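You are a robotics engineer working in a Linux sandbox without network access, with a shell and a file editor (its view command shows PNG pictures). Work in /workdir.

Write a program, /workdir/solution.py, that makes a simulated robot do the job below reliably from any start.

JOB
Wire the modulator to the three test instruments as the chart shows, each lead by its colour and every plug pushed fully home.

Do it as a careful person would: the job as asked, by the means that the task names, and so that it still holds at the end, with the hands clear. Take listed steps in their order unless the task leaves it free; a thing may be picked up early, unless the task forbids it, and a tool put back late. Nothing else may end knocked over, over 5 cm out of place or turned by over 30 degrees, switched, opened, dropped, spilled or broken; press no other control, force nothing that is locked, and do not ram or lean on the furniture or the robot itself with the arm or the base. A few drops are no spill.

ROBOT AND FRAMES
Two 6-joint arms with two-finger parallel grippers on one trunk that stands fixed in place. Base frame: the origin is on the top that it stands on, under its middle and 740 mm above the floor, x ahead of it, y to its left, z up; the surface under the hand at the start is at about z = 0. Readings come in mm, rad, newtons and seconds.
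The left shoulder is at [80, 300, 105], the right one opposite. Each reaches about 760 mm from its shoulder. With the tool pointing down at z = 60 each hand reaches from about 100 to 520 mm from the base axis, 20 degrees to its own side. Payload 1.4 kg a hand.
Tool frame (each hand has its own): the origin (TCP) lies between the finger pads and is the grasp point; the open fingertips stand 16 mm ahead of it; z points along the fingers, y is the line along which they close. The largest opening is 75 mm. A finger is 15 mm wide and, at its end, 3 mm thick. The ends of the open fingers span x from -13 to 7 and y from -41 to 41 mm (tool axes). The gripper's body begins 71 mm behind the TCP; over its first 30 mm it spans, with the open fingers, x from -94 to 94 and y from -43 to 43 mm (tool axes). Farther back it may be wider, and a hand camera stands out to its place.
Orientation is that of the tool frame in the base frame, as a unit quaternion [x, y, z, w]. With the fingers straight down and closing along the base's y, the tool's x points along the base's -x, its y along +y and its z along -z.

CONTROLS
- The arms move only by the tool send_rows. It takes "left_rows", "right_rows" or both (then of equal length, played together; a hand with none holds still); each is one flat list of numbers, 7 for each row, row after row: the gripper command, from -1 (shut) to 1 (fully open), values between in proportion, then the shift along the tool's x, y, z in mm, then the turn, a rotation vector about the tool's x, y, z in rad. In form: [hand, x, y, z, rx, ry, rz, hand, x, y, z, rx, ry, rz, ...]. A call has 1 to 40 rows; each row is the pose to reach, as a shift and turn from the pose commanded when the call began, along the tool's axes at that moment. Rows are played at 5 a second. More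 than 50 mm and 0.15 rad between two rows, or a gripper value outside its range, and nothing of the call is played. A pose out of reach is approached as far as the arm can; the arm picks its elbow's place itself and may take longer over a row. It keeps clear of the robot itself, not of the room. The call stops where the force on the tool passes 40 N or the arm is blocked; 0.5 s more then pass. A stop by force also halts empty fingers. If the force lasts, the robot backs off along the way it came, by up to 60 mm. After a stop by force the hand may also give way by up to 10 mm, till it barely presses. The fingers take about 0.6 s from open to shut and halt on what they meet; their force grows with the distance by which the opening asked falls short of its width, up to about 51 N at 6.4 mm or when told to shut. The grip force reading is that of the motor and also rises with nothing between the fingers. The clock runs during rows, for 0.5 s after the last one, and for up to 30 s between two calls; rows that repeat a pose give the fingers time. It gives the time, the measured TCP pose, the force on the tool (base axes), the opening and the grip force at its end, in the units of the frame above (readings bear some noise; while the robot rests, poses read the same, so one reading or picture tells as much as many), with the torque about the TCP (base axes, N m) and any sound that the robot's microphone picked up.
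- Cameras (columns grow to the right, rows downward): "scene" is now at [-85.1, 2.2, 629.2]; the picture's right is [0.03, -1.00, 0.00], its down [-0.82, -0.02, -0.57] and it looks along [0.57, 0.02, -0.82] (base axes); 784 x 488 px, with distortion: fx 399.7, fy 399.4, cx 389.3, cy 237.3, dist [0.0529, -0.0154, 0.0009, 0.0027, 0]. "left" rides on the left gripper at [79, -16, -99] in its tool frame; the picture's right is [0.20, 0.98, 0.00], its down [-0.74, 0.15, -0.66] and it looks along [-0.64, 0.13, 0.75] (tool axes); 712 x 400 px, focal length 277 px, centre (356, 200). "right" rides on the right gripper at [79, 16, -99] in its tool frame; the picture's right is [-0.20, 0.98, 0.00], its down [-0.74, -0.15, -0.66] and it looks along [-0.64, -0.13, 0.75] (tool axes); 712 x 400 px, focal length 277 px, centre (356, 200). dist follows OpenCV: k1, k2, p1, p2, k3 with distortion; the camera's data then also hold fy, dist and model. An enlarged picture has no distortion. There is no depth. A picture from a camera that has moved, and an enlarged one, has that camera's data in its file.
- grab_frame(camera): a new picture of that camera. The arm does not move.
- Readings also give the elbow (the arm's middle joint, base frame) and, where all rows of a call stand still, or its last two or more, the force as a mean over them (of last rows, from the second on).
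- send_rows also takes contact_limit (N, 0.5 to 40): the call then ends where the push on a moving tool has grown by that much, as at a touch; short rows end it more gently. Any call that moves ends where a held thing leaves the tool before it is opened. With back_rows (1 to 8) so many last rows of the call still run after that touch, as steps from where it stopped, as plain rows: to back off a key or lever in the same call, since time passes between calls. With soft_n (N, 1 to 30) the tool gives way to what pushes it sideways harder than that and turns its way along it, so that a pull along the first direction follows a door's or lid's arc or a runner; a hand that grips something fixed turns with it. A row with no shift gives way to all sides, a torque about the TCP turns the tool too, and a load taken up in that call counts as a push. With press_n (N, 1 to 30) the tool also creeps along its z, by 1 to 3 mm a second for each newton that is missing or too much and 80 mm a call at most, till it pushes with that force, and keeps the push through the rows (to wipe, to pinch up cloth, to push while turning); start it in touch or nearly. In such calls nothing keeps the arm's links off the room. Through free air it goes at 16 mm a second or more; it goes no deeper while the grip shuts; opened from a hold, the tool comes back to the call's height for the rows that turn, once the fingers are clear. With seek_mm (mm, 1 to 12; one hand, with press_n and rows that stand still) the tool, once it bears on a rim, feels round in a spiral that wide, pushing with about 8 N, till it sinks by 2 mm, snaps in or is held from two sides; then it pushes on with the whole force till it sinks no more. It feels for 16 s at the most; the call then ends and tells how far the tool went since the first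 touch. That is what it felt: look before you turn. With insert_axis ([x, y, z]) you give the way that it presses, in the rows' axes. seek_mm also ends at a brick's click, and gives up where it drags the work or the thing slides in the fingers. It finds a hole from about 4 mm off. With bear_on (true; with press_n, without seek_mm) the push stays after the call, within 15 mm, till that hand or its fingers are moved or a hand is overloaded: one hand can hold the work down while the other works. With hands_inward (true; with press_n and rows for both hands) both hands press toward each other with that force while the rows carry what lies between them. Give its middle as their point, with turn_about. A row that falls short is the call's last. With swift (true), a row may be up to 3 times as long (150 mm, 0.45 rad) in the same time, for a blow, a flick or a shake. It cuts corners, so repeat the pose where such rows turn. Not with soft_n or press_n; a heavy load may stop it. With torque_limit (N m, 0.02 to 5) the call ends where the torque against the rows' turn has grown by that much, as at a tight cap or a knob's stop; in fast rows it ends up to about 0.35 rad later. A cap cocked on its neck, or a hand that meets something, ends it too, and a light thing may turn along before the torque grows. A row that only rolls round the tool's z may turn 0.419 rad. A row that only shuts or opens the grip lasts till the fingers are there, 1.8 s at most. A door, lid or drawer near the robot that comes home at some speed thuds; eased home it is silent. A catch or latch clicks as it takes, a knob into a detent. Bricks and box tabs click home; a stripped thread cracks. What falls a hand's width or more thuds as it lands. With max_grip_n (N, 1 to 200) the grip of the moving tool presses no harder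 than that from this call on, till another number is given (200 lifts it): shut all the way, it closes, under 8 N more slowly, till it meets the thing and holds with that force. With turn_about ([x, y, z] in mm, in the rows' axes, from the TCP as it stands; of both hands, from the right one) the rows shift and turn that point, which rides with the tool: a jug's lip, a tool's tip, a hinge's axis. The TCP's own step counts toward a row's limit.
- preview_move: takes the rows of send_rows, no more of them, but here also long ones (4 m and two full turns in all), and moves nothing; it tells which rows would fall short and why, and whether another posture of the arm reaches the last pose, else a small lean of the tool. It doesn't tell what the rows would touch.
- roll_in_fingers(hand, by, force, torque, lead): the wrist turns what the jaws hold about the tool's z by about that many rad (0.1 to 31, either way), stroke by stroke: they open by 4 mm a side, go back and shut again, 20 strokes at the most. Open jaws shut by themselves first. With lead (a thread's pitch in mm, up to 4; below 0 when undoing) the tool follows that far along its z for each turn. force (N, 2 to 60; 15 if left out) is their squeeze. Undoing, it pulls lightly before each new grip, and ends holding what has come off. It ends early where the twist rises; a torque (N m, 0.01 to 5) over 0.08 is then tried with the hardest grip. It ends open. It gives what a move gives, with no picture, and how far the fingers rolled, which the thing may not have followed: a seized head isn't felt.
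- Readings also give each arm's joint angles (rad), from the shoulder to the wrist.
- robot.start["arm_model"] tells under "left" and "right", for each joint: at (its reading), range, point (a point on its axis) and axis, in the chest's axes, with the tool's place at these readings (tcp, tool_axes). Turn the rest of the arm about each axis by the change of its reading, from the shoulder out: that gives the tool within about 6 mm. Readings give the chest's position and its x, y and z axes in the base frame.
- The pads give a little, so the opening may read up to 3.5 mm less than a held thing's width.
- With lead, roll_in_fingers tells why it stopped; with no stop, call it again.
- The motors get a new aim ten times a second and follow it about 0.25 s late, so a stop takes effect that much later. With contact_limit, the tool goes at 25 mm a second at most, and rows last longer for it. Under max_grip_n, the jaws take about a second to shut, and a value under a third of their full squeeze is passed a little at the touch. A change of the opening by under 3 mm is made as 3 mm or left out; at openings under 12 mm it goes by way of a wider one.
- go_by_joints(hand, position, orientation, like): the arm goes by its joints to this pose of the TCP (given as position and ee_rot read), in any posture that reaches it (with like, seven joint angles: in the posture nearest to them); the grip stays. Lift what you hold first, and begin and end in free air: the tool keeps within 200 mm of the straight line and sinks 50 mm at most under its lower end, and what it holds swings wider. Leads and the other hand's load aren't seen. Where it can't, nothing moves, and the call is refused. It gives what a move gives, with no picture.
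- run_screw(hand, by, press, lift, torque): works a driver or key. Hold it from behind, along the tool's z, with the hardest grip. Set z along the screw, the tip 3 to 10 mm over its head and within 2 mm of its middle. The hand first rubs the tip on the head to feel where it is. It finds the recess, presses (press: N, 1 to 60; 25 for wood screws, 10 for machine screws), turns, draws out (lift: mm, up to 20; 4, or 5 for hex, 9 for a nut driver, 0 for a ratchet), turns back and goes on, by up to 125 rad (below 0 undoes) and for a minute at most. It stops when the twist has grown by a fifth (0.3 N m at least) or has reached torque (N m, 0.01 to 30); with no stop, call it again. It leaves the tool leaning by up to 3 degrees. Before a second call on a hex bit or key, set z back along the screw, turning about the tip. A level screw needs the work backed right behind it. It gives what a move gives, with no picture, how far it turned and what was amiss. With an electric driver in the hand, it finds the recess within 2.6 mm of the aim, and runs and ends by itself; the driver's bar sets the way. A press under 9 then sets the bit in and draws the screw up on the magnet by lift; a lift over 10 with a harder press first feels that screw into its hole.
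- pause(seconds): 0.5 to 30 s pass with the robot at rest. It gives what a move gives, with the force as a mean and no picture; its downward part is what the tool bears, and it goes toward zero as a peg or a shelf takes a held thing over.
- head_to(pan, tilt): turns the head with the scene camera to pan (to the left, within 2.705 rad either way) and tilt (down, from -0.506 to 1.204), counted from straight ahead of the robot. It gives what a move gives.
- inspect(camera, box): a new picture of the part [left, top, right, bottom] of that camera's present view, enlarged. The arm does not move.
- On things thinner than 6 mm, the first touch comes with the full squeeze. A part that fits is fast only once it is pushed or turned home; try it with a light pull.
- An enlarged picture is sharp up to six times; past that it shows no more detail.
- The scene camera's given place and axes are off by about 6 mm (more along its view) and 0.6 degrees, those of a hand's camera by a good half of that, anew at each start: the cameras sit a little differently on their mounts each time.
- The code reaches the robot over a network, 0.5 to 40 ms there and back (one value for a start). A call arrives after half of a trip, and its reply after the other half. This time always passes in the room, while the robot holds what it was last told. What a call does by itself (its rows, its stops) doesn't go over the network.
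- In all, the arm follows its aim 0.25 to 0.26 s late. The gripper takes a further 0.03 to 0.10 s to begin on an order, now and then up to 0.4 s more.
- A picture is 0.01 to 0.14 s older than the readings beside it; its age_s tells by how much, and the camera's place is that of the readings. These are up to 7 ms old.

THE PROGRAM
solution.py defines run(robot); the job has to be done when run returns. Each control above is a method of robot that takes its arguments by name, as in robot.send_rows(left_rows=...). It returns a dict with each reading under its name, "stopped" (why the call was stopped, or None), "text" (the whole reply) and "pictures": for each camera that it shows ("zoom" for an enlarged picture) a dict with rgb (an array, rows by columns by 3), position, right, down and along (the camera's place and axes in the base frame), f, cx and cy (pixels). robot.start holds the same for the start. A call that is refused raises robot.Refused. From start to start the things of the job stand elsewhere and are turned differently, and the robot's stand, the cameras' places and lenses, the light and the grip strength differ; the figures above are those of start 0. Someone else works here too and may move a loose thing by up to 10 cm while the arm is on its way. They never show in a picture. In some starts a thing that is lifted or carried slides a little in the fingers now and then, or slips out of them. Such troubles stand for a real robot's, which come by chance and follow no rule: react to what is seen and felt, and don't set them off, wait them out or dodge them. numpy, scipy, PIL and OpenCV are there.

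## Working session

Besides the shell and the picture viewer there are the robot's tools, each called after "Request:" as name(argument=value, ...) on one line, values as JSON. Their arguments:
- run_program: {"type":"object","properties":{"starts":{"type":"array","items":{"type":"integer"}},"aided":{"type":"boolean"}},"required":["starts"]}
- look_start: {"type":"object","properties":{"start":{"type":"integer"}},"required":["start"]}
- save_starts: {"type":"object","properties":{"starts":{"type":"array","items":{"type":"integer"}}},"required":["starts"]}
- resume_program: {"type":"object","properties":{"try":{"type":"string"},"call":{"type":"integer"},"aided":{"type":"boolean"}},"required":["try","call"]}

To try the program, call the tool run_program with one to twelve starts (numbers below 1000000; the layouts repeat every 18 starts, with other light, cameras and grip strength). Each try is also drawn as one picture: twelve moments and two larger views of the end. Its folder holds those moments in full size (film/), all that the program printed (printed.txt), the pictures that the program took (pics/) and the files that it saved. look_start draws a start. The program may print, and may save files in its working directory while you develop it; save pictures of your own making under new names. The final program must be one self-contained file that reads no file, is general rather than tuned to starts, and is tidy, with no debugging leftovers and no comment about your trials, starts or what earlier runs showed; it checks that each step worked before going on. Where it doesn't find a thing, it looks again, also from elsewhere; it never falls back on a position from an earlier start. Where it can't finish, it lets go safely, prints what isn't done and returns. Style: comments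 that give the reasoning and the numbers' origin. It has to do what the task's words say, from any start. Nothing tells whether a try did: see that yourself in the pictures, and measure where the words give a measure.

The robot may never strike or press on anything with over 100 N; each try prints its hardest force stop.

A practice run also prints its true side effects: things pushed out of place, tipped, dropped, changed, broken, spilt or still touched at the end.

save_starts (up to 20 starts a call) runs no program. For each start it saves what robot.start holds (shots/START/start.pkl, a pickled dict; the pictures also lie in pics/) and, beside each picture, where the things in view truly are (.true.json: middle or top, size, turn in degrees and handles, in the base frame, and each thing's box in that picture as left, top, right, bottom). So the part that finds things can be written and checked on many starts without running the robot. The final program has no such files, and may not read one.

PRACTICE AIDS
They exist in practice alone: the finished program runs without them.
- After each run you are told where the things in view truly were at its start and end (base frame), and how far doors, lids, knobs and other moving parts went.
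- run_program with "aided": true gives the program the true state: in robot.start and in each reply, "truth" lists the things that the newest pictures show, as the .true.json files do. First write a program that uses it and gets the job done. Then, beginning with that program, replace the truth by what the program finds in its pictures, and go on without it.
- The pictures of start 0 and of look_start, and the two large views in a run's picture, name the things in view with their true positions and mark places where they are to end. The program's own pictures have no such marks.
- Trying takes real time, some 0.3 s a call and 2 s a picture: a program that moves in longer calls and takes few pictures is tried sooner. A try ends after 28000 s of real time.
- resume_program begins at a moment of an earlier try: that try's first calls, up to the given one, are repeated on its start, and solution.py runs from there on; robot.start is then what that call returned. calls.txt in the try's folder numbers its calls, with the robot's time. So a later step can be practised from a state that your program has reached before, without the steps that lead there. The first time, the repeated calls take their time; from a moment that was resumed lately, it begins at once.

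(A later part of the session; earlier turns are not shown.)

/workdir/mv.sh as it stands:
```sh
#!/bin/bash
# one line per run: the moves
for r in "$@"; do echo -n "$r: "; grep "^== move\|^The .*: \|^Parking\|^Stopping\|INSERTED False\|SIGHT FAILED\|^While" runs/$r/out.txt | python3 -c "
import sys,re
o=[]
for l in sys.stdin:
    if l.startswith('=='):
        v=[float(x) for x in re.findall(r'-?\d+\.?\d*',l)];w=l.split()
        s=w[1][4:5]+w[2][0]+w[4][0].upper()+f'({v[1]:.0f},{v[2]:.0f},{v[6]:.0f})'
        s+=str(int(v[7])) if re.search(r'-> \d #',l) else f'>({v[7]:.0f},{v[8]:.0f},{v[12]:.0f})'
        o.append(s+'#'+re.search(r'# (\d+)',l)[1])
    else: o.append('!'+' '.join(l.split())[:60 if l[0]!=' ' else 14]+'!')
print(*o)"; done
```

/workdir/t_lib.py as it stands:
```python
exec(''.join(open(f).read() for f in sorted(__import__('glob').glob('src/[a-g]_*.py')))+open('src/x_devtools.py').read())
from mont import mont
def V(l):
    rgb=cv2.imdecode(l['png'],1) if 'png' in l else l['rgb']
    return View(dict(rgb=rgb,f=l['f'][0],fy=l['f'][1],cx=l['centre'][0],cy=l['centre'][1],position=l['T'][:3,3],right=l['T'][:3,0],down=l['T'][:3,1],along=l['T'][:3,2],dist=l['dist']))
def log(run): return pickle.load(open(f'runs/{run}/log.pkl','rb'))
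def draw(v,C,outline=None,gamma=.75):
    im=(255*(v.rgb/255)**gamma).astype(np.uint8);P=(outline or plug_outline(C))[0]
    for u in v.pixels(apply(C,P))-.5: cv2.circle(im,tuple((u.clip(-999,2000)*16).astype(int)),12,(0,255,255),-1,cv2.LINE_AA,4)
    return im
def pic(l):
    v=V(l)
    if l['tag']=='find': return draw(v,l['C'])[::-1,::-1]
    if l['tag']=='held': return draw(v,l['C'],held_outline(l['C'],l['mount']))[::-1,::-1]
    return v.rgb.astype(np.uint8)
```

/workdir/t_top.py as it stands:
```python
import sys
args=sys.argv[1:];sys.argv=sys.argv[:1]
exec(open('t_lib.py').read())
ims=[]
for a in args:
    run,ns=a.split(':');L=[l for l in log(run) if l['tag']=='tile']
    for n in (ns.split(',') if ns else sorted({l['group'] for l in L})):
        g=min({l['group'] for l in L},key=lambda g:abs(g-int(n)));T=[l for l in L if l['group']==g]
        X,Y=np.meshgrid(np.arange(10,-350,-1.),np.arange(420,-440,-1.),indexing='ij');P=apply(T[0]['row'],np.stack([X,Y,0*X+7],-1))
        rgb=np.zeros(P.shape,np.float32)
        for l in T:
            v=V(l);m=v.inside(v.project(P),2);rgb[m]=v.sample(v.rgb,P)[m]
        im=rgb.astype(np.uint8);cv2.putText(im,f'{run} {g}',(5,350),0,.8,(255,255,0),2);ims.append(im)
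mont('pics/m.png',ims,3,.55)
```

```bash
cd /workdir; cat runs/033_start120/out.txt | cut -c1-200; ls runs/033_start120/pics | grep png | tr '\n' ' '; for s in 100 135 30 111 105 137 117 124 110 121 112; do ./mv.sh 033_start$s | grep -o '^[0-9_a-z]*:\|[^ ]* ![^!]*!' | tr '\n' ' '; done; echo; grep -h "stopped\|force on the tool" runs/033_start110/replies.txt | cut -c1-450; cat src/b_row.py
```

```text
chart {'yellow': (0, 3), 'white': (1, 2), 'red': (4, 7), 'black': (5, 8)} [355.1 -84.7   0. ] [ 0.   0.  -0.4]
mount [  83.7  -15.7 -104.3] 0.57
     sight [259.6  86.1  77.3] [178.4  33.7 176.9] F [-0.3  2.1 -1.5] # 10
     sight [254.8 -21.1  79.2] [179.2  34.8 162.2] F [-1.6  3.3 -1.2] # 13
Stopping out of reach
     open [ 254.7 -126.7   81.3] [-179.2   34.6 -158.7] F [-0.1  5.5 -1.7] # 16
     open [ 288.1 -360.   368.6] [-179.8   62.7  164.3] F [0.  0.3 0.3] # 18
Not done: no yellow plug in socket [1, 4], counted from the left.
Not done: no white plug in socket [2, 3], counted from the left.
Not done: no red plug in socket [5, 8], counted from the left.
Not done: no black plug in socket [6, 9], counted from the left.
END plugged {} t 29.3
000_left.png 000_right.png 000_scene.png 005_scene.png 006_zoom.png 009_zoom.png 012_left.png 015_left.png 033_start100: CwL(123,-145,96)>(185,-261,114)#205 !The white cord: it has slipped! 033_start135: wL(283,269,55)1#296 !INSERTED False! yL(288,-305,-65)0#415 !The yellow plug: the arm does not get to its place! yL(288,-305,-65)0#429 !The yellow plug: the arm does not get to its place! 033_start30: wL(282,-34,19)1#401 !INSERTED False! 033_start111: 033_start105: yL(162,-223,-142)0#419 !INSERTED False! 033_start137: bR(318,-101,74)8#564 !INSERTED False! 033_start117: wL(243,300,74)1#282 !INSERTED False! 033_start124: 033_start110: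 wL(345,324,37)1#233 !INSERTED False! yL(236,-211,-43)0#387 !SIGHT FAILED [!  !SIGHT FAILED [! 033_start121: 033_start112: 
#271 send_rows {'left_rows': (3, [-1.0, -14.35, -3.29, 4.17, 0.0, -0.05, -0.02])} :: t: 265.9 | left_position: [371.2, 179.0, 44.3] | left_ee_rot: [-0.031, 0.94, -0.007, 0.339] | left_contact_force: [1.0, -1.2, -0.1] | left_moment: [0.05, 0.26, -0.04] | left_grip_width: 12.6 | left_grasp_force: 58.0 | left_joint angles: [0.464, -0.093, 0.0, 2.346, 0.257, 1.868, 0.433] | stops so far: 1, the hardest at 40 N | stopped in row 3 (left hand): the forc


# ---------------------------------------------------------------- the instruments

# The four fronts lie in one plane. Row frame: origin on the mat under the middle of that plane,
# x into the instruments, y to the left. The sizes were measured from pictures of the fronts.
SOCKET_Y = np.array([261, 205, 124, 82, 40, -2, -74, -124, -205, -261], float)
SOCKET_Z = 40.0
RING_RADIUS = 9.17
# Light front plates (1) and the receiver's dark display (-1): left, right, bottom, top.
PLATES = [(291, 171, 21, 77, 1), (-48, -150, 21, 77, 1), (-174, -292, 21, 93, 1), (-188, -278, 70, 88, -1)]
MODULATOR_BAND = (141, -19, 21)
# Each case: left, right, height (the modulator's with the part on its top).
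CASES = [(294, 168, 82), (150, -28, 68), (-44, -154, 82), (-170, -296, 98)]
CASE_DEPTH = 110
# What else the hands keep out of: near, far, right, left, height. Another job's tray, part holder and
# charger stand to the left of the instruments, and a wall ends the bench on the right.
BESIDE = [(-108, 0, 384, 505, 30), (-215, -125, 435, 525, 55), (-300, 300, 550, 900, 300), (-600, 600, -900, -540, 900)]


def row_outline():
    points = []
    for y in SOCKET_Y:
        for a in np.linspace(0, 2 * np.pi, 24, endpoint=False):
            points.append((y + RING_RADIUS * np.cos(a), SOCKET_Z + RING_RADIUS * np.sin(a), np.cos(a), np.sin(a)))
    for left, right, bottom, top, light in PLATES:
        for y in np.linspace(left - 5, right + 5, 24):
            points += [(y, bottom, 0, light), (y, top, 0, -light)]
        for z in np.arange(bottom + 4, top - 3, 4.5):
            points += [(left, z, -light, 0), (right, z, light, 0)]
    points += [(y, MODULATOR_BAND[2], 0, 1) for y in np.linspace(*MODULATOR_BAND[:2], 24)]
    points = np.array(points)
    P, bright = np.insert(points[:, :2], 0, 0, 1), np.insert(points[:, 2:], 0, 0, 1)
    return P, np.cross(bright, (1, 0, 0)), bright


ROW_OUTLINE = row_outline()


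def fit_row(view, guesses, prior, sigma, pivot, reach):
    """The row's pose in the camera, how many of its outline points bear that out, and how many are in view."""
    image = brightness(view)
    fits = [fit_outline(view, image, lambda _: ROW_OUTLINE, C, C if prior is None else prior, sigma,
                        (9, 6, 4, 3, 2, 1.5, 1.5), 0.03, pivot)
            for C in best_shifts(view, image, lambda _: ROW_OUTLINE, guesses, reach)[:4]]
    return max(((C, good.sum(), seen.sum()) for C, good, seen in fits), key=lambda fit: fit[1])


def track_row(view, C, pivot):
    """The row's pose in a hand's camera, looked for ever more widely round C, or None.

    A fit that has caught on the wrong edges has up to 0.66 of its points borne out, mostly under 0.4;
    the true one has 0.53 to 0.96. The widest search allows for the 6 degrees by which an arm may be off.
    """
    fits = []
    for roll, yaws, depths, reach, enough in ((0, (0,), (0,), 16, 0.7), (0.05, (-0.025, 0, 0.025), (-5, 0, 5), 24, 0.5),
                                              (0.11, np.arange(-0.09, 0.1, 0.03), (-12, 0, 12), 50, 0.42)):
        guesses = [C @ pose(pivot + (x, 0, 0), turn((a, 0, b))) @ pose(-pivot)
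                   for x, a, b in grid(depths, np.arange(-roll, roll + 0.01, 0.0167), yaws)]
        fits.append(fit_row(view, guesses, C, (0.05,) * 3 + (10,) * 3, pivot, reach))
        found, good, seen = max(fits, key=lambda fit: fit[1])
        if good > max(enough * seen, 90):
            return found
    return None


def locate_row(view):
    """The row's pose in the base frame from a whole scene picture, or None."""
    guesses = [inv(view.T) @ flat_pose(x, y, 0, yaw) for x in range(250, 560, 60)
               for y in range(-240, 241, 80) for yaw in np.radians(np.arange(-10, 11, 2.5))]
    C, good, _ = fit_row(view, guesses, None, (0.015, 0.015, 0.05, 10, 10, 10), (0, 0, SOCKET_Z), 20)
    if good < 0.55 * len(ROW_OUTLINE[0]):
        return None
    # One picture tells distance poorly, so the row is slid along the line of sight until it stands on the mat.
    T = view.T @ C
    eye, middle = view.T[:3, 3], apply(T, (0, 0, SOCKET_Z))
    middle = eye + (middle - eye) * (SOCKET_Z - eye[2]) / (middle[2] - eye[2])
    along = T[:3, 1] - (middle - eye) * T[2, 1] / (middle[2] - eye[2])
    return flat_pose(middle[0], middle[1], 0, np.arctan2(-along[0], along[1]))


# ---------------------------------------------------------------- the fingers

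FINGER_REAR, FINGER_END = 6.85, 16.0      # tool x of the edge that faces the camera, tool z of the tips


def finger_thickness(z):
    return 2.36 + 0.18 * (FINGER_END - z)


def finger_outline(width):
    """Outline of both fingertips as the hand's camera sees it (tool frame; measured from pictures)."""
    rows = []
    for side in (1, -1):
        for d in np.linspace(2, 18, 12):
            rows.append([(FINGER_REAR, side * (width / 2 + finger_thickness(FINGER_END - d)), FINGER_END - d), (0, side * 0.18, -1), (0, side, 0)])
        for d in np.linspace(3, 24, 12):
            rows.append([(-6.6 - 0.77 * d, side * width / 2, FINGER_END - d), (-0.77, 0, -1), (0, -side, 0)])
        for y in (0.8, 1.2, 1.6, 2.0):
            rows.append([(FINGER_REAR, side * (width / 2 + y), FINGER_END), (0, 1, 0), (0, 0, 1)])
    return tuple(np.array(rows, float).transpose(1, 0, 2))


def fit_mount(view, mount, width):
    """The camera's pose in the tool frame from the open fingertips, whose distance gives the depth."""
    image = np.log(blur(view.rgb.max(2), 0.7) + 10)
    outline = finger_outline(width)
    guesses = [pose((0, 0, dz)) @ inv(mount) for dz in range(-16, 17, 2)]
    fits = [fit_outline(view, image, lambda _: outline, C, inv(mount), (1e-4,) * 3 + (8,) * 3, (5, 3, 2, 1.5), 0.02)
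            for C in best_shifts(view, image, lambda _: outline, guesses, 50)[:3]]
    C, good, _ = max(fits, key=lambda fit: fit[1].sum())
    return inv(C), good.mean()
```

```bash
cd /workdir && grep "^#1[45] " runs/033_start120/replies.txt | cut -c1-100,330-620; sed -n '/== move white.*# 233/,/# 29[0-9]/p' runs/033_start110/out.txt | cut -c1-150 | sed 's/  */ /g' | sed -n 4,34p; ./mv.sh 033_start135;  python3 t_top.py 033_start135:414,428,460
```

```text
#14 preview_move {'left_rows': (14, [1.0, -22.91, -100.44, 17.33, -0.39, -0.01, -0.58])} :: every ro
#15 send_rows {'left_rows': (9, [1.0, -22.91, -100.44, 17.33, -0.39, -0.01, -0.58])} :: t: 20.6 | le.838, 0.0, 0.812, 1.518, 2.164, 1.681] | left hand out of reach, approached as far as the arm can: row 8 (row 8: joint 4 at its end (1 is at the shoulder); short by 3.0 mm and 0.017 rad)
 picked [-8.3 -9.9 -2.3] [ 0. 0. -0.1] 12.6 [ 0.8 -0.7 1. ]
 held [ 2.6 0.1 -0.9] [0.4 2.1 0.2] 0.56 # 244
 measured [ 2.6 0.1 -0.9] [0. 2.1 0. ] True
 sight [-18. -1.8 2.8] [-0.3 0.4 -0.7] F [ 0.7 -0.1 1.1] # 246
 sight [-11.5 -0.1 -1.9] [ 0. 0.1 -0.5] F [-1.2 -0.2 -0.3] # 248
 sight [-5.7 -0.2 1. ] [ 0.1 -0.2 -0.1] F [-1.7 1.1 -1.4] # 250
 sight [-5.7 -0.2 -0.2] [ 0.1 0.1 -0.1] F [-1.9 0.5 -0.1] # 252
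 sight [-3.4 0.7 -0.4] [0.2 0.1 0.2] F [-3.1 0.7 -1.4] # 254
 sight [-0.2 1.1 -0.7] [0.3 0.2 0.3] F [-3. 0.5 -0.8] # 256
 sight [ 2.5 0.4 -0.4] [-0. 0.1 0.1] F [-1.9 0.8 -1.1] # 258
 sight [ 4.3 0.5 -1. ] [-0.1 0.3 -0.3] F [ 0.8 -1.8 -0.8] # 260
 sight [ 5.3 0.5 -1.1] [ 0. 0.4 -0.2] F [-5.5 1.5 -1.6] # 262
 sight [ 6.3 0.5 -1.1] [ 0.3 0.9 -0.3] F [-5. -1.5 5.2] # 264
 push [ 6.3 0.5 -1.1] [ 0.3 0.9 -0.3] F [-5. -1.5 5.2] # 264
 push [ 7.5 -0.2 -0.6] [ 0.1 0.2 -0.1] F [-6.3 0.5 3.8] # 265
 push [10.6 0.3 0.4] [-0.2 -0.6 0.2] F [-10.7 -1.1 2.1] # 266
 push [11.4 0.2 0.8] [-0.2 -0.2 0.3] F [-15.1 0.1 -0.6] # 267
 push [13.4 -0.2 1.6] [-0.2 -0.1 0.3] F [-15.6 -0.9 3.5] # 268
 push [14.9 0.1 1.6] [-0. -0.1 -0. ] F [-25.6 2. 5.3] # 269
 push [17.1 0.3 2.3] [-0.1 -0.4 -0. ] F [-27.9 0.1 4.6] # 270
 pushed False [13.8 0.3 -0.8] [ 0.1 0.9 -0.4] F [-1.7 -0.1 2.9] # 272
 push [13. -1.6 0.2] [-0.3 -0.1 -0.3] F [ 9.5 -1.3 -5.2] # 273
 push [12.4 -1.4 0.9] [-0.4 -1. -0. ] F [14.5 -2.5 -7.8] # 274
 comes away True [ 5.9 -1.3 -0.5] [-0.4 0.5 -0.2] F [ 6. -1.2 0.4] # 275
 INSERTED False [-13.1 -1.4 3.8] [-0.4 -1. 0. ] F [ 2.8 -0.9 0.8] # 276
 held [13. -0. 7.2] [0. 2.7 0.2] 0.63 # 278
 measured [ 2.2 0. -1.2] [ 0. -0. 0.] True
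 sight [-12.5 -0.5 1.5] [-0.6 -1.3 0.7] F [-1.7 -0.9 1.1] # 280
 sight [-8.3 1.2 0.4] [ 0.1 -0.9 0.4] F [-2.4 0.4 -0.3] # 282
 sight [-6.3 -0.4 0.1] [ 0. 0.1 -0.3] F [-2.7 1.4 -2.2] # 284
 sight [-5.1 -0.1 -1.3] [ 0.1 0.3 -0.2] F [-2.5 1.7 -0.6] # 286
033_start135: TrR(250,-168,-69)>(208,-445,-80)#71 TbR(182,-233,-71)>(188,-445,-71)#109 yR(314,159,62)3#129 CwR(86,-100,96)>(188,-285,119)#220 wL(158,131,98)>(288,265,54)#258 wL(283,269,55)1#296 !INSERTED False! wL(196,-173,-75)2#366 yL(288,-305,-65)0#415 !The yellow plug: the arm does not get to its place! yL(288,-305,-65)0#429 !The yellow plug: the arm does not get to its place! yR(288,-305,-65)>(188,-260,-90)#459 yL(193,-262,-100)0#478 CbR(89,-19,114)>(188,-65,152)#552 bR(160,-40,150)5#571 rR(242,69,66)4#632 rR(209,-341,-73)7#681 CbR(176,-269,-84)>(248,-205,-134)#742 CbR(233,-247,-119)>(268,-205,-133)#777 bR(234,-281,-123)>(208,-185,-18)#812 bR(208,-186,-30)8#835
```

View /workdir/pics/m.png

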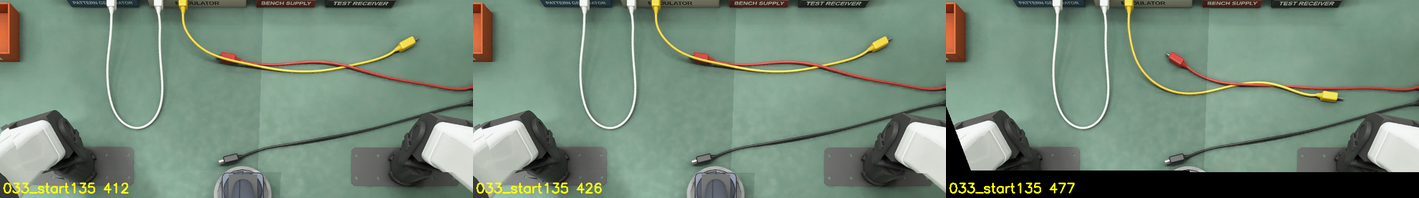

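```bash
cd /workdir; ls; wc -l src/*; cat ed.py; cat build.sh
```

```text
ba.pkl
ba.py
ba2.py
brief.sh
build.sh
cal.py
dev.py
ed.py
fing.py
kin.py
mont.py
mv.sh
pics
runs
see.py
shots
sights.pkl
solution.py
src
src_024
src_025
src_029
start0
t_all.py
t_ap.py
t_br.py
t_c2.py
t_chk.py
t_cmp.py
t_col.py
t_e.py
t_ex.py
t_find.py
t_find2.py
t_h.py
t_held.py
t_ins.py
t_k.py
t_lib.py
t_mesh.py
t_o.py
t_p2.py
t_p3.py
t_p4.py
t_p5.py
t_p6.py
t_p7.py
t_plan.py
t_plug.py
t_pull.py
t_px.py
t_px2.py
t_q.py
t_row.py
t_rows.py
t_s.py
t_s2.py
t_s3.py
t_s4.py
t_s5.py
t_sb.py
t_seat.py
t_seat0.py
t_sh.py
t_sur.py
t_sur2.py
t_top.py
t_tops.py
t_v.py
t_y.py
views.pkl
   210 src/a_base.py
   112 src/b_row.py
    82 src/c_plug.py
   266 src/d_arm.py
    93 src/e_insert.py
   223 src/e_survey.py
   675 src/f_job.py
    37 src/x_common.py
    61 src/x_dev.py
    58 src/x_dev2.py
    27 src/x_devtools.py
    52 src/x_exp1.py
    25 src/x_exp2.py
    13 src/x_exp3.py
    22 src/x_exp4.py
    57 src/x_exp5.py
    13 src/x_exp6.py
    40 src/x_exp7.py
    10 src/z_run.py
  2076 total
def sub(f,a,b):
    s=open(f).read(); assert s.count(a)==1,(f,a,s.count(a)); open(f,'w').write(s.replace(a,b))
def cut(f,a,b,new):
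    s=open(f).read(); assert s.count(a)==1,(f,a,s.count(a)); i=s.index(a); j=s.index(b,i+1); open(f,'w').write(s[:i]+new+s[j:])
J='src/f_job.py'
#!/bin/bash
cat src/[a-g]_*.py src/x_devtools.py src/$1.py > solution.py
```

```bash
cd /workdir; cat src/f_job.py
```

```text
# ---------------------------------------------------------------- the job

def grasp_pose(lean, flip, x, z):
    """The tool in a plug's frame, with the fingertips' middle at x and their lowest corner at z."""
    return flat_pose(x, 0, z + FINGER_REAR * np.sin(lean), flip) @ pose(R=leaning(lean)) @ pose((0, 0, -FINGER_END))


def plug_box(k):
    """What a plug in socket k takes up, with its stiff sleeve: near, far, right, left, height."""
    return -45, 0, SOCKET_Y[k] - 8, SOCKET_Y[k] + 8, SOCKET_Z + 8


# For plugging in. The fingers are broad plates: upright they would meet the cases' top edges before
# the plug is home, and leaning much more the hand's camera would meet the mat.
GRASP = grasp_pose(np.radians(40), 0, -19.7, -6.6)
# For laying a plug elsewhere. The tips stay 3 to 5 mm up, above most of a cord that lies beside it.
SHIFTING_GRASPS = [grasp_pose(lean, flip, x, z) for x, z in ((-14, -4), (-9, -2), (-19, -2))
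                   for lean in (0.25, 0, 0.6) for flip in (0, np.pi)]
# For pulling a plug out by its cord, which is then treated like a plug's body lying at the same place.
CORD_GRASPS = [grasp_pose(lean, flip, -BODY_LENGTH / 2, -BODY_HALF) for lean in (0.15, 0.5) for flip in (0, np.pi)]
HOVER = 55.0            # the highest place from which the hand's camera still sees the plug
# The held plug is measured here (socket frame): nose down, so that bare mat lies behind its outline.
CHECKPOINT = pose((-70, 0, -8), turn((0, 0.55, 0)))
# From there it rises and comes to the socket from above, so as to pass over a neighbour's cord and not push it ahead.
APPROACH = [shifted(CHECKPOINT, (4, 0, 20)), pose((-40, 0, 10), turn((0, 0.1, 0))), pose((-34, 0, 0))]
RELEASE_OPENING = 26.0  # lets go of the 14 mm body and stays clear of the next plug, 42 mm away
MIN_SLACK = 0.1         # rad: covers the joints' zero errors and sag
MIN_CLEARANCE = 4.0     # what the head's pictures may be off by, against the instruments
CLEAR = 0.45            # open plugs score over 0.6 in a survey, other things under 0.4
HOME = 1.8              # the seat is measured to 1.3 mm, and a plug that is off its catch stands out by 2.6 or more
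MAX_MOVES = 40

Plug = namedtuple("Plug", "colour pose clarity")
# To a socket or to a spot; the thing taken may be a piece of cord, and the aim may be to draw another plug along.
Move = namedtuple("Move", "plug hand grasp socket spot by_cord draws", defaults=(None, None, False, False))
# A loose plug and its lead's other loose one (each None if not seen), its traced cord, and the length missing between them.
End = namedtuple("End", "colour plug partner cord unseen")
# Without a move to a socket, the end is to be laid or drawn elsewhere.
Option = namedtuple("Option", "end move draws", defaults=(None, False))


class Job:
    def __init__(self, robot):
        self.robot, self.readings = robot, dict(robot.start)
        self.hands = left, right = [Hand(robot, name, self.readings) for name in ("left", "right")]
        left.other, right.other = right, left
        self.scene = None       # the scene camera's whole picture
        self.row = None
        self.wiring = None      # colour: its two sockets
        self.serves = {}        # socket: the hands that can push a plug into it
        self.plugged = {}       # socket: colour
        self.proud = {}         # socket: by how much its plug stands out
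        self.made = []          # all moves so far
        self.failures = []      # the moves that came to nothing
        self.seen_close = []    # the plugs' poses as the hands' cameras found them

    # ------------------------------------------------------------ getting one's bearings

    def socket(self, k):
        return self.row @ pose((0, SOCKET_Y[k], SOCKET_Z))

    def park(self, hand):
        """High and drawn back, where the arm hides least of the mat."""
        T = flat_pose(290, hand.side * 360, 370, hand.side * 0.28) @ pose(R=leaning(1.1))
        try:
            hand.travel(T, step=45)
        except Setback as setback:
            print(f"Parking the {hand.name} hand: {setback}")
            hand.swing_to(T)

    def turn_head(self, pan, tilt):
        self.readings.update(self.robot.head_to(pan=pan, tilt=tilt))
        self.scene = View(self.robot.grab_frame(camera="scene")["pictures"]["scene"])

    def enlarge(self, points):
        """A scene picture of these points of the row frame."""
        box = self.scene.box_round(self.scene.project(apply(self.row, points)))
        return View(self.robot.inspect(camera="scene", box=box)["pictures"]["zoom"])

    def sight(self, hand):
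        """Find the tool's true pose from the instruments' fronts in its camera."""
        view = hand.look()
        found = track_row(view, inv(view.T) @ self.row, apply(inv(self.row), hand.tool()[:3, 3]))
        if found is not None:
            hand.sighted(self.row @ inv(found) @ inv(hand.mount))
        return found is not None

    def calibrate(self, hand):
        """The camera's place from the fingertips against the mat, then the joints' errors from the row."""
        for y in (190, 130, 70):
            hand.travel(flat_pose(min(self.row[0, 3] - 125, 300), hand.side * y, 130, -hand.side * 0.3) @ pose(R=leaning(0.1)))
            mount, share = fit_mount(hand.look(apply(hand.tool(), (5, 0, 8)), 32), hand.mount, FULL_OPENING)
            if share > 0.45:
                hand.mount = mount
                break
        for y, yaw in ((170, 0), (60, -0.3), (-40, 0.4), (120, 0.2), (0, 0)):
            T = self.row @ flat_pose(-100, hand.side * y, 80, hand.side * yaw) @ pose(R=leaning(0.6))
            if len(hand.sightings) < 3 and hand.reaches(T):
                hand.go(T)
                self.sight(hand)
        if not hand.sightings:
            raise Setback(f"the {hand.name} camera does not find the instruments")

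    def prepare(self):
        for hand in self.hands:
            self.park(hand)
        for pan, tilt in ((0, 0.95), (0.2, 0.85), (-0.2, 0.85), (0, 0.75)):
            self.turn_head(pan, tilt)
            self.row = locate_row(self.scene)
            if self.row is not None:
                self.wiring = read_chart(self.enlarge(chart_plane(*grid((-260, 260), (80, 240)).T)), self.row)
            if self.wiring:
                break
        else:
            raise Setback("the instruments and their chart are not to be seen")
        for hand in self.hands:
            self.calibrate(hand)
            self.park(hand)
        for k in sum(self.wiring.values(), ()):
            self.serves[k] = [hand for hand in self.hands if self.can_serve(hand, k)]

    def surveys(self):
        """Looks at the mat: from the head, also at its edges if a plug is missing, and at last with the hands."""
        def survey(views, looking=None):
            return Survey(self.row, views, sum((hand.spheres(hand is not looking) for hand in self.hands), [(np.zeros(3), 65)]))

        (near, right), (far, left) = AREA
        views = [self.enlarge(grid((90 - self.row[0, 3], far), sides, (0,))) for sides in ((-470, -30), (-50, 390))]
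        seen = survey(views)
        if any(sum(clarity > CLEAR for clarity, _ in seen.plugs(colour)) < len(self.open_sockets(colour)) for colour in COLOURS):
            self.turn_head(0, 1.15)
            seen = survey([self.enlarge(grid((near, far), (y - 240, y + 240), (0,))) for y in (right + 240, left - 240)] + views)
            self.turn_head(0, 0.95)
        yield seen
        for hand in self.hands:
            # From over the middle, towards the foot of the other arm.
            T = flat_pose(240, hand.side * 30, 170, -hand.side * 1.9) @ pose(R=leaning(0))
            if hand.reaches(T):
                hand.travel(T)
                seen = survey([hand.look()], hand)
                self.park(hand)
                yield seen

    def check_seats(self):
        """A cord that was tugged may have drawn its plug out again, wholly or in part."""
        out = {k: standing_out(self.enlarge([(-10, SOCKET_Y[k], SOCKET_Z)]), self.row, k) for k in self.plugged}
        self.plugged = {k: colour for k, colour in self.plugged.items() if out[k] is not None}
        self.proud = {k: out[k] for k in self.plugged if out[k] > HOME}

    # ------------------------------------------------------------ planning

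    def clearance(self, T, opening=30.0, load=np.zeros((0, 3)), boxes=None):
        """How far the hand at T, and these points that it carries, keep off what stands on the bench."""
        if boxes is None:
            boxes = [(0, CASE_DEPTH, right, left, top) for left, right, top in CASES] + BESIDE + [plug_box(k) for k in self.plugged]
        x0, x1, y0, y1, top = np.array(boxes).T
        x, y, z = apply(inv(self.row) @ T, np.r_[hand_points(opening), load]).T[..., None]
        return np.max([x0 - x, x - x1, y0 - y, y - y1, z - top], 0).min()

    def ease(self, hand, G):
        """How well a hand can come down to a grasp G: the joints' slack, or -1."""
        return hand.slack(G, shifted(G, (0, 0, HOVER))) if self.clearance(G) > MIN_CLEARANCE else -1.0

    def comes_down(self, hand, *grasps):
        """Whether the robot's own body leaves room for these grasps, which may turn out 8 mm off."""
        shifts = grid((-8, 8), (-8, 8), (0,))
        return hand.reaches(shifted(grasps[0], (0, 0, HOVER)), *(shifted(G, d) for G in grasps for d in shifts))

    def can_serve(self, hand, k):
        S, chain = self.socket(k), hand.chain
        poses = [S @ P @ GRASP for P in (CHECKPOINT, *APPROACH, pose((-45, 0, 0)), np.eye(4))]
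        postures = [chain.solve(T) for T in poses]
        if postures[-1] is not None:
            postures.append(chain.wound_up(postures[-1], MAX_PUSH * S[:3, 0], S[:3, 3]))
        return min(map(chain.slack, postures)) > MIN_SLACK and hand.reaches(*poses)

    def open_sockets(self, colour):
        return [k for k in self.wiring[colour] if k not in self.plugged]

    def failed(self, plug, by_cord=False):
        """The moves that came to nothing with this plug where it lies now."""
        return [move for move in self.failures
                if move.plug.colour == plug.colour and move.by_cord == by_cord and gap(move.plug.pose @ MIDDLE, plug.pose @ MIDDLE)[0] < 25]

    def draws_made(self, colour):
        return sum(move.draws and move.plug.colour == colour for move in self.made)

    def idle_moves(self, colour):
        """How often this lead has been shifted since one of its plugs was last taken to a socket."""
        moves = [move for move in self.made[::-1] if move.plug.colour == colour]
        return next((count for count, move in enumerate(moves) if move.socket is not None), len(moves))

    def refined(self, P):
        """A plug that has been seen from close by, and still lies there, is known better from that."""
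        return next((Q for Q in self.seen_close[::-1] if gap(P @ MIDDLE, Q @ MIDDLE)[0] < 10 and gap(P, Q)[1] < 0.15), P)

    def loose_plugs(self, survey):
        plugs = []
        for colour in COLOURS:
            found = [Plug(colour, self.refined(P), clarity) for clarity, P in survey.plugs(colour)]
            found = [plug for plug in found if len(self.failed(plug)) < (5 if plug.clarity > CLEAR else 1)]
            plugs += found[:len(self.open_sockets(colour))]
        return plugs

    def loose_end(self, survey, colour, plug, partner):
        """The cord may run out of sight, so it is traced from both ends."""
        other, _ = self.other_end(colour, partner)
        forth, back = (np.zeros(0) if P is None else survey.trace(colour, P) for P in (plug and plug.pose, other))
        cord, unseen = (forth, 0) if len(forth) >= len(back) else (back[::-1], CORD_LENGTH - STEP * len(back))
        return End(colour, plug, partner, cord, unseen)

    def own_socket(self, end):
        """The ends keep their sides, so that the lead is not twisted."""
        P, partner = end.plug.pose, end.partner
        lies_left = P[1, 3] > partner.pose[1, 3] if partner else np.sin(heading(P)) > 0
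        return self.open_sockets(end.colour)[0 if lies_left else -1]

    def slack(self, end):
        """How much nearer to the lead's other loose end this one comes when it is plugged in."""
        if len(self.open_sockets(end.colour)) == 1 or not (end.partner or len(end.cord) > 20):
            return 0.0
        far = self.flat(end.partner.pose)[0] if end.partner else end.cord[-1]
        return abs(self.flat(end.plug.pose)[0] - far) - abs(1j * SOCKET_Y[self.own_socket(end)] - far)

    def direct_moves(self, end):
        """The ways to take a plug from where it lies to a socket, each with its merit."""
        plug, failed = end.plug, self.failed(end.plug)
        if sum(move.socket is not None for move in failed) >= 2:
            return
        for hand in self.hands:
            ease = self.ease(hand, plug.pose @ GRASP)
            reach = np.linalg.norm(plug.pose[:2, 3] - hand.chain.points[0, :2])     # the nearer hand is the more exact
            for k in self.open_sockets(end.colour):
                if ease > MIN_SLACK and hand in self.serves[k]:
                    merit = min(ease, 0.4) - reach / 1500 - 0.5 * sum(move.hand is hand for move in failed)
                    yield merit - 0.9 * (k != self.own_socket(end)), Move(plug, hand, GRASP, socket=k)

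    def flat(self, T):
        """Place and heading in the row frame, each as x + iy."""
        T = inv(self.row) @ T
        return complex(*T[:2, 3]), np.exp(1j * heading(T))

    def lying(self, place, way):
        return self.row @ flat_pose(place.real, place.imag, BODY_HALF, np.angle(way)) @ inv(MIDDLE)

    def other_end(self, colour, partner):
        """The pose of a lead's other plug, or None, and whether it is plugged in."""
        fixed = [self.socket(k) for k in self.wiring[colour] if k in self.plugged]
        return fixed[0] if fixed else partner and partner.pose, bool(fixed)

    def spots(self, survey, end):
        """Bare places from which the plug could go straight to a socket, those that ask least of the cord first."""
        plug, sockets = end.plug, self.open_sockets(end.colour)
        x, y, yaw = grid(range(-290, -60, 20), range(-275, 276, 25), np.radians(range(-162, 163, 18))).T
        places, ways, (place, way) = x + 1j * y, np.exp(1j * yaw), self.flat(plug.pose @ MIDDLE)
        # The cord is springy: a plug best stays where it is laid if it is swung round the lead's other end.
        other, fixed = self.other_end(end.colour, end.partner)
        anchor = place - CORD_LENGTH * way if other is None else self.flat(other @ pose((-45, 0, 0)))[0]
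        chords, chord = places - anchor, place - anchor
        room = survey.at(survey.room, on_mat(places[:, None] + ways[:, None] * (-16, 0, 19), BODY_HALF)).min(1)
        costs = (np.abs(places - place) / 130 + 1.5 * np.abs(np.angle(ways * chord / (way * chords + 1e-9)))
                 + np.maximum(0, abs(chord) - np.abs(chords)) / 100 + np.maximum(0, 28 - room) / 5)
        allowed = (np.abs(places - place) > 35) & (x + self.row[0, 3] > 150)
< truncated lines 266-397 >
... close to the plug, it takes this one's turn.
                upper = [(abs(self.flat(above.plug.pose)[0] - end.cord[0]), k) for k, above in enumerate(ends)
                         if above.colour == other and above.plug and any(np.abs(above.cord - end.cord[0]) < 60)]
                close = bool(upper) and len(self.open_sockets(other)) == 2 and end.unseen + along[0] < 50
                ranks[i] -= 0.8 * bool(self.open_sockets(other)) + close
                if close:
                    ranks[min(upper)[1]] = max(ranks[min(upper)[1]], rank)
        return list(zip(ranks, ends))

    def options(self, survey):
        """Each thing that could be done next, with its merit."""
        ranked = self.ranked_ends(survey)
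        # The loose plugs to which a plug in each open socket would bar the way.
        bars = {k: [end for _, end in ranked if end.plug and self.clearance(end.plug.pose @ GRASP, boxes=[plug_box(k)]) < 10]
                for k in self.serves if k not in self.plugged}
        for merit, end in ranked:
            colour, plug, _, cord, _ = end
            idle = 0.4 * self.idle_moves(colour)
            if len(cord) > 4:
                in_the_way = cord[0].imag > cord[-1].imag and any((cord.imag > self.border(colour) + 15) & (cord.real > -235))
                if in_the_way and self.draws_made(colour) < 2:
                    yield 12 + merit, Option(end, draws=True)
                elif self.pinned(survey, end):
                    yield merit - idle, Option(end, draws=True)
                    merit -= 1.0
            if plug is None:
                yield merit - 1.5 - idle, Option(end, draws=True)
                continue
            merit -= 3 * max(0, 0.7 - plug.clarity) + 0.7 * len(self.failed(plug))
            crowded = 10 * max(0, survey.crowding(colour, plug.pose, apply(GRASP, (0, 0, FINGER_END))[0]) - 0.06)
            early = [k for k, barred in bars.items() if any(other is not end for other in barred)]
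            direct = list(self.direct_moves(end))
            for more, move in direct:
                yield merit + more - crowded - 4.0 * (move.socket in early), Option(end, move)
            # A plug whose socket has to wait is shifted only if it is in the way itself.
            waits = any(move.socket in early for _, move in direct) and not any(other is end for barred in bars.values() for other in barred)
            yield merit - 1.4 - idle - 4.0 * waits, Option(end)

    def best_move(self, survey):
        for _, (end, move, draws) in sorted(self.options(survey), key=lambda option: -option[0]):
            if move is None:
                move = not draws and self.transfer(survey, end.plug, self.spots(survey, end)) or self.pull(survey, end)
            elif not self.comes_down(move.hand, end.plug.pose @ GRASP):
                continue
            elif self.slack(end) > 0 and not (end.partner and self.holds(survey, end.partner)):
                # The other end would stay out of reach, and is more easily drawn out while this one is still loose.
                move = self.pull(survey, self.loose_end(survey, end.colour, end.partner, end.plug)) or move
            if move:
                return move
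        return None

    # ------------------------------------------------------------ picking up and putting down

    def find_plug(self, hand, colour, P, near):
        """The plug's pose from the hand's camera, looked for round P, and more widely if it is not there."""
        for radius, reach, span, enough in ((22, 70, 0.05, 0.55), (30, 90, 0.3, 0.38)) if near else ((34, 80, 0.3, 0.5), (55, 140, 0.7, 0.45)):
            view = hand.look((P @ MIDDLE)[:3, 3], radius)
            C = inv(view.T) @ P
            if span < 0.1:
                guesses = [about_middle(C, (x, 0, 0), (0, pitch, yaw)) for x, pitch, yaw in grid((-5, 0, 5), *[(-span, 0, span)] * 2)]
            else:
                # A twisted cord may keep the body rolled on one of its edges.
                C = inv(view.T) @ laid_flat(P)
                guesses = [about_middle(C, angles=(roll, pitch, yaw)) for yaw in np.linspace(-span, span, 9 if span < 0.5 else 15)
                           for roll, pitch in ((0, -0.15), (0, 0), (0, 0.15), (-0.4, 0), (0.4, 0), (np.pi / 4, 0))]
            for found, share in fit_plug(view, guesses, C, (0.3, 0.1, 0.3, 10, 10, 4), reach):
                same = near and gap(found @ MIDDLE, C @ MIDDLE)[0] < 9
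                if share > enough and abs((view.T @ found @ MIDDLE)[2, 3] - BODY_HALF) < 15 and (same or has_colour(view, found, colour)):
                    return view.T @ found
        raise Setback("the plug is not where it was seen")

    def is_held(self, move):
        """The pads give: the 14 mm body reads about 12.8, or 14.3 over its edges, and the 5 mm cord 1.5 to 3."""
        least, most = (0.8, 7) if move.by_cord else (11.5, 15.5)
        return not move.hand.opening and least < move.hand.reading("grip_width") < most

    def straddle_cord(self, move):
        hand, G = move.hand, move.plug.pose @ move.grasp
        hand.opening = 36.0     # for the errors of the head's picture and of the arm together
        hand.travel(shifted(G, (0, 0, 30)))
        hand.nudge(shifted(G, (0, 0, 8)))
        hand.touch_down(G)
        return move.plug.pose

    def straddle_plug(self, move):
        """Set the fingers round the plug; returns where it lies."""
        (colour, P, _), hand, grasp = move[:3]
        hand.opening = 30.0
        hand.travel(shifted(P @ grasp, (0, 0, HOVER)))
        P = self.find_plug(hand, colour, P, near=False)
        if self.clearance(laid_flat(P) @ grasp, 23) < 1:
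            self.seen_close.append(laid_flat(P))
            raise Setback("there is no room for the fingers")
        hand.nudge(shifted(laid_flat(P) @ grasp, (0, 0, 15)))
        P = laid_flat(self.find_plug(hand, colour, P, near=True))
        # A narrow opening, so that a cord beside the plug stays outside the fingers.
        hand.opening = 23.0
        hand.nudge(shifted(P @ grasp, (0, 0, 5)))
        hand.nudge(P @ grasp)
        return P

    def pick(self, move):
        P = self.straddle_cord(move) if move.by_cord else self.straddle_plug(move)
        move.hand.grip(0.0)
        if not self.is_held(move):
            move.hand.grip(RELEASE_OPENING)
            raise Setback("the fingers did not close on it alone")
        return P

    def draw_back(self, move):
        """A cord across the plug's nose would be carried off on the pin; 35 mm back, pin and nose are out from under it."""
        hand, back = move.hand, move.plug.pose[:3, :3] @ (-35, 0, 10)
        T = shifted(hand.tool(), back)
        if not move.by_cord and self.ease(hand, T) > MIN_SLACK and hand.reaches(T):
            hand.follow([shifted(hand.command, back)], step=15)

    def carry(self, move, goal):
        """As low as the way allows, so as not to strain the cord."""
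        hand, load = move.hand, apply(inv(move.grasp), grid((-40, 0, PIN_LENGTH[move.plug.colour]), (0,), (-9, 7)))
        for height in (50 if move.by_cord else 70, 100, TRAVEL_HEIGHT + 10):
            if all(self.clearance(T, 14, load) > MIN_CLEARANCE for T in hand.route(hand.tool(), goal, height)):
                break
        # A plug that is drawn along may snag; 18 N is more than the joints' friction shows.
        hand.limits = {"contact_limit": 18} if move.draws else {}
        try:
            hand.travel(goal, height, step=22)
        finally:
            hand.limits = {}
        if not self.is_held(move):
            raise Setback("it has slipped")

    def put_down(self, move, P):
        self.carry(move, shifted(P @ move.grasp, (0, 0, 12)))
        move.hand.nudge(shifted(P @ move.grasp, (0, 0, 4 if move.by_cord else 1)))
        move.hand.grip(RELEASE_OPENING)

    # ------------------------------------------------------------ plugging in

    def measure_held(self, hand):
        """The plug's pose in the tool frame, or None. The fingers fix its y and its yaw."""
        view = hand.look((hand.tool() @ inv(GRASP) @ MIDDLE)[:3, 3], 18)
        C, image = inv(GRASP @ hand.mount), against_mat(view)
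        guesses = [about_middle(C, (x, 0, z), (roll, pitch, 0))
                   for x, z, roll, pitch in grid(range(-8, 9, 4), (-4, 0, 4), (0, np.pi / 4), np.linspace(-0.3, 0.3, 9))]
        for found, share in fit_plug(view, guesses, C, (0.5, 0.1, 0.005, 3, 0.1, 3), 35, lambda C: held_outline(C, hand.mount)):
            # A crease of the body or the gap between the fingers can pass for the outline. Only the true top
            # edge has the mat's hue above it and another below; the cases mirror that hue, but are much darker.
            D, outline = inv(C) @ found, held_outline(found, hand.mount)
            _, y, z = (outline[0] @ D[:3, :3].T).T
            uv, inward = edge_frame(view, found, outline)
            above, below = (pixels_at(image, (uv + d * inward)[(z > 5) & (np.abs(y) < 5)]) for d in (-8, 12))
            edge = (np.ptp(above, axis=1) < 0.06) & (above[:, 1] > -0.8) & (np.ptp(below, axis=1) > 0.09)
            if share > 0.35 and edge.sum() > len(edge) / 2:
                # The pin is round, so only where it points counts.
                return inv(GRASP) @ pose(D[:3, 3], turn((0, -np.arcsin(D[2, 0]), 0)))
        return None

    def plug_in(self, move):
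        hand, S = move.hand, self.socket(move.socket)
        held = inv(GRASP)
        self.carry(move, S @ CHECKPOINT @ GRASP)
        # A second and a third try aim a little off, in case the pin is not quite where it is measured.
        for attempt, aside in enumerate((0, 0.9, -0.9)):
            # A cord on the mat behind the plug spoils the picture; then it is taken from elsewhere.
            for step, (x, y) in enumerate(((0, 0), (-12, 12), (-12, -12))):
                if attempt or step:
                    hand.go(S @ pose((x, y, 0)) @ CHECKPOINT @ GRASP, step=20)
                measured = self.measure_held(hand)
                if measured is not None:
                    held = measured
                    break
            if not self.is_held(move) or self.clearance(S @ inv(held), 14) < 1 or gap(GRASP @ held, np.eye(4))[1] > 0.33:
                raise Setback("the plug sits badly in the fingers")
            insertion = Insertion(hand, S @ pose((0, 0, aside)), held, PIN_LENGTH[move.plug.colour], self.sight)
            hand.go(*(S @ P @ inv(held) for P in APPROACH), insertion.aim(-16), step=20)
            insertion.enter()
            if insertion.drive_home():
                return self.leave_plugged(move)
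        raise Setback("the plug does not go in")

    def leave_plugged(self, move):
        self.plugged[move.socket] = move.plug.colour
        move.hand.grip(RELEASE_OPENING)
        move.hand.follow([move.hand.command @ pose((0, 0, -45))], step=15)

    def take_in_socket(self, move):
        hand, G = move.hand, move.plug.pose @ GRASP
        hand.opening = RELEASE_OPENING
        hand.travel(G @ pose((0, 0, -45)))
        for back in (45, 20, 6, 0):
            self.sight(hand)
            hand.nudge(G @ pose((0, 0, -back)))
        hand.grip(0.0)
        if not self.is_held(move):
            hand.grip(RELEASE_OPENING)
            raise Setback("the fingers did not close on it alone")

    def press_again(self, move):
        """Push home a plug that its cord has drawn a little way out."""
        self.take_in_socket(move)
        hand = move.hand
        insertion = Insertion(hand, self.socket(move.socket), inv(hand.tool()) @ move.plug.pose, PIN_LENGTH[move.plug.colour], self.sight)
        insertion.push(20)      # it has passed its snap before, and slides under 12 N
        insertion.relax(insertion.pin)
        self.leave_plugged(move)

    # ------------------------------------------------------------ the whole

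    def withdraw(self, move, lay):
        """After a setback: back away from the fronts, and lay a held plug down where it was taken."""
        hand = move.hand
        try:
            ahead = apply(inv(self.row), hand.tool()[:3, 3])[0] + 75
            if lay is not None and ahead > 0:
                hand.follow([shifted(hand.command, -ahead * self.row[:3, 0])], step=10)
            if lay is not None and self.is_held(move):
                self.put_down(move, lay)
        except Setback as setback:
            print(f"While withdrawing: {setback}")
        if not hand.opening:
            hand.grip(RELEASE_OPENING)

    def make(self, move):
        lay = None
        self.made.append(move)
        try:
            if move.socket in self.plugged:
                self.press_again(move)
            else:
                lay = self.pick(move)
                self.draw_back(move)
                if move.socket is None:
                    self.put_down(move, move.spot)
                else:
                    self.plug_in(move)
        except Setback as setback:
            print(f"The {move.plug.colour} {'cord' if move.by_cord else 'plug'}: {setback}")
            self.failures.append(move)
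            self.withdraw(move, lay)
        self.park(move.hand)

    def next_move(self):
        """The loose plugs come first, since their cords may still tug at those that are in."""
        self.check_seats()
        if len(self.plugged) < len(self.serves):
            for move in filter(None, map(self.best_move, self.surveys())):
                return move
            if self.failures:
                # Nothing else is left, and what has failed before may work now.
                self.failures.clear()
                return self.next_move()
        for k, out in self.proud.items():
            plug = Plug(self.plugged[k], self.socket(k) @ pose((-out, 0, 0)), 1.0)
            if sum(gap(move.plug.pose, plug.pose)[0] < 10 for move in self.made) < 2:
                return Move(plug, max(self.serves[k], key=lambda hand: hand.side * plug.pose[1, 3]), GRASP, socket=k)
        return None

    def work(self):
        self.prepare()
        for move in islice(iter(self.next_move, None), MAX_MOVES):
            self.make(move)

    def let_go(self):
        """Open both hands and take them out of the way, as far as that can be done."""
        for hand in self.hands:
            try:
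                hand.grip(max(hand.opening, RELEASE_OPENING))
                self.park(hand)
            except Setback as setback:
                print(f"The {hand.name} hand stays where it is: {setback}")

    def report(self):
        if not self.wiring:
            print("Not done: no lead is plugged in.")
        for colour in self.wiring or ():
            missing = [k + 1 for k in self.open_sockets(colour)]
            print(f"Not done: no {colour} plug in socket {missing}, counted from the left." if missing else f"The {colour} lead is in.")
        for k, out in self.proud.items():
            print(f"Not done: the plug in socket {k + 1} seems to stand out by {out:.1f} mm.")
```

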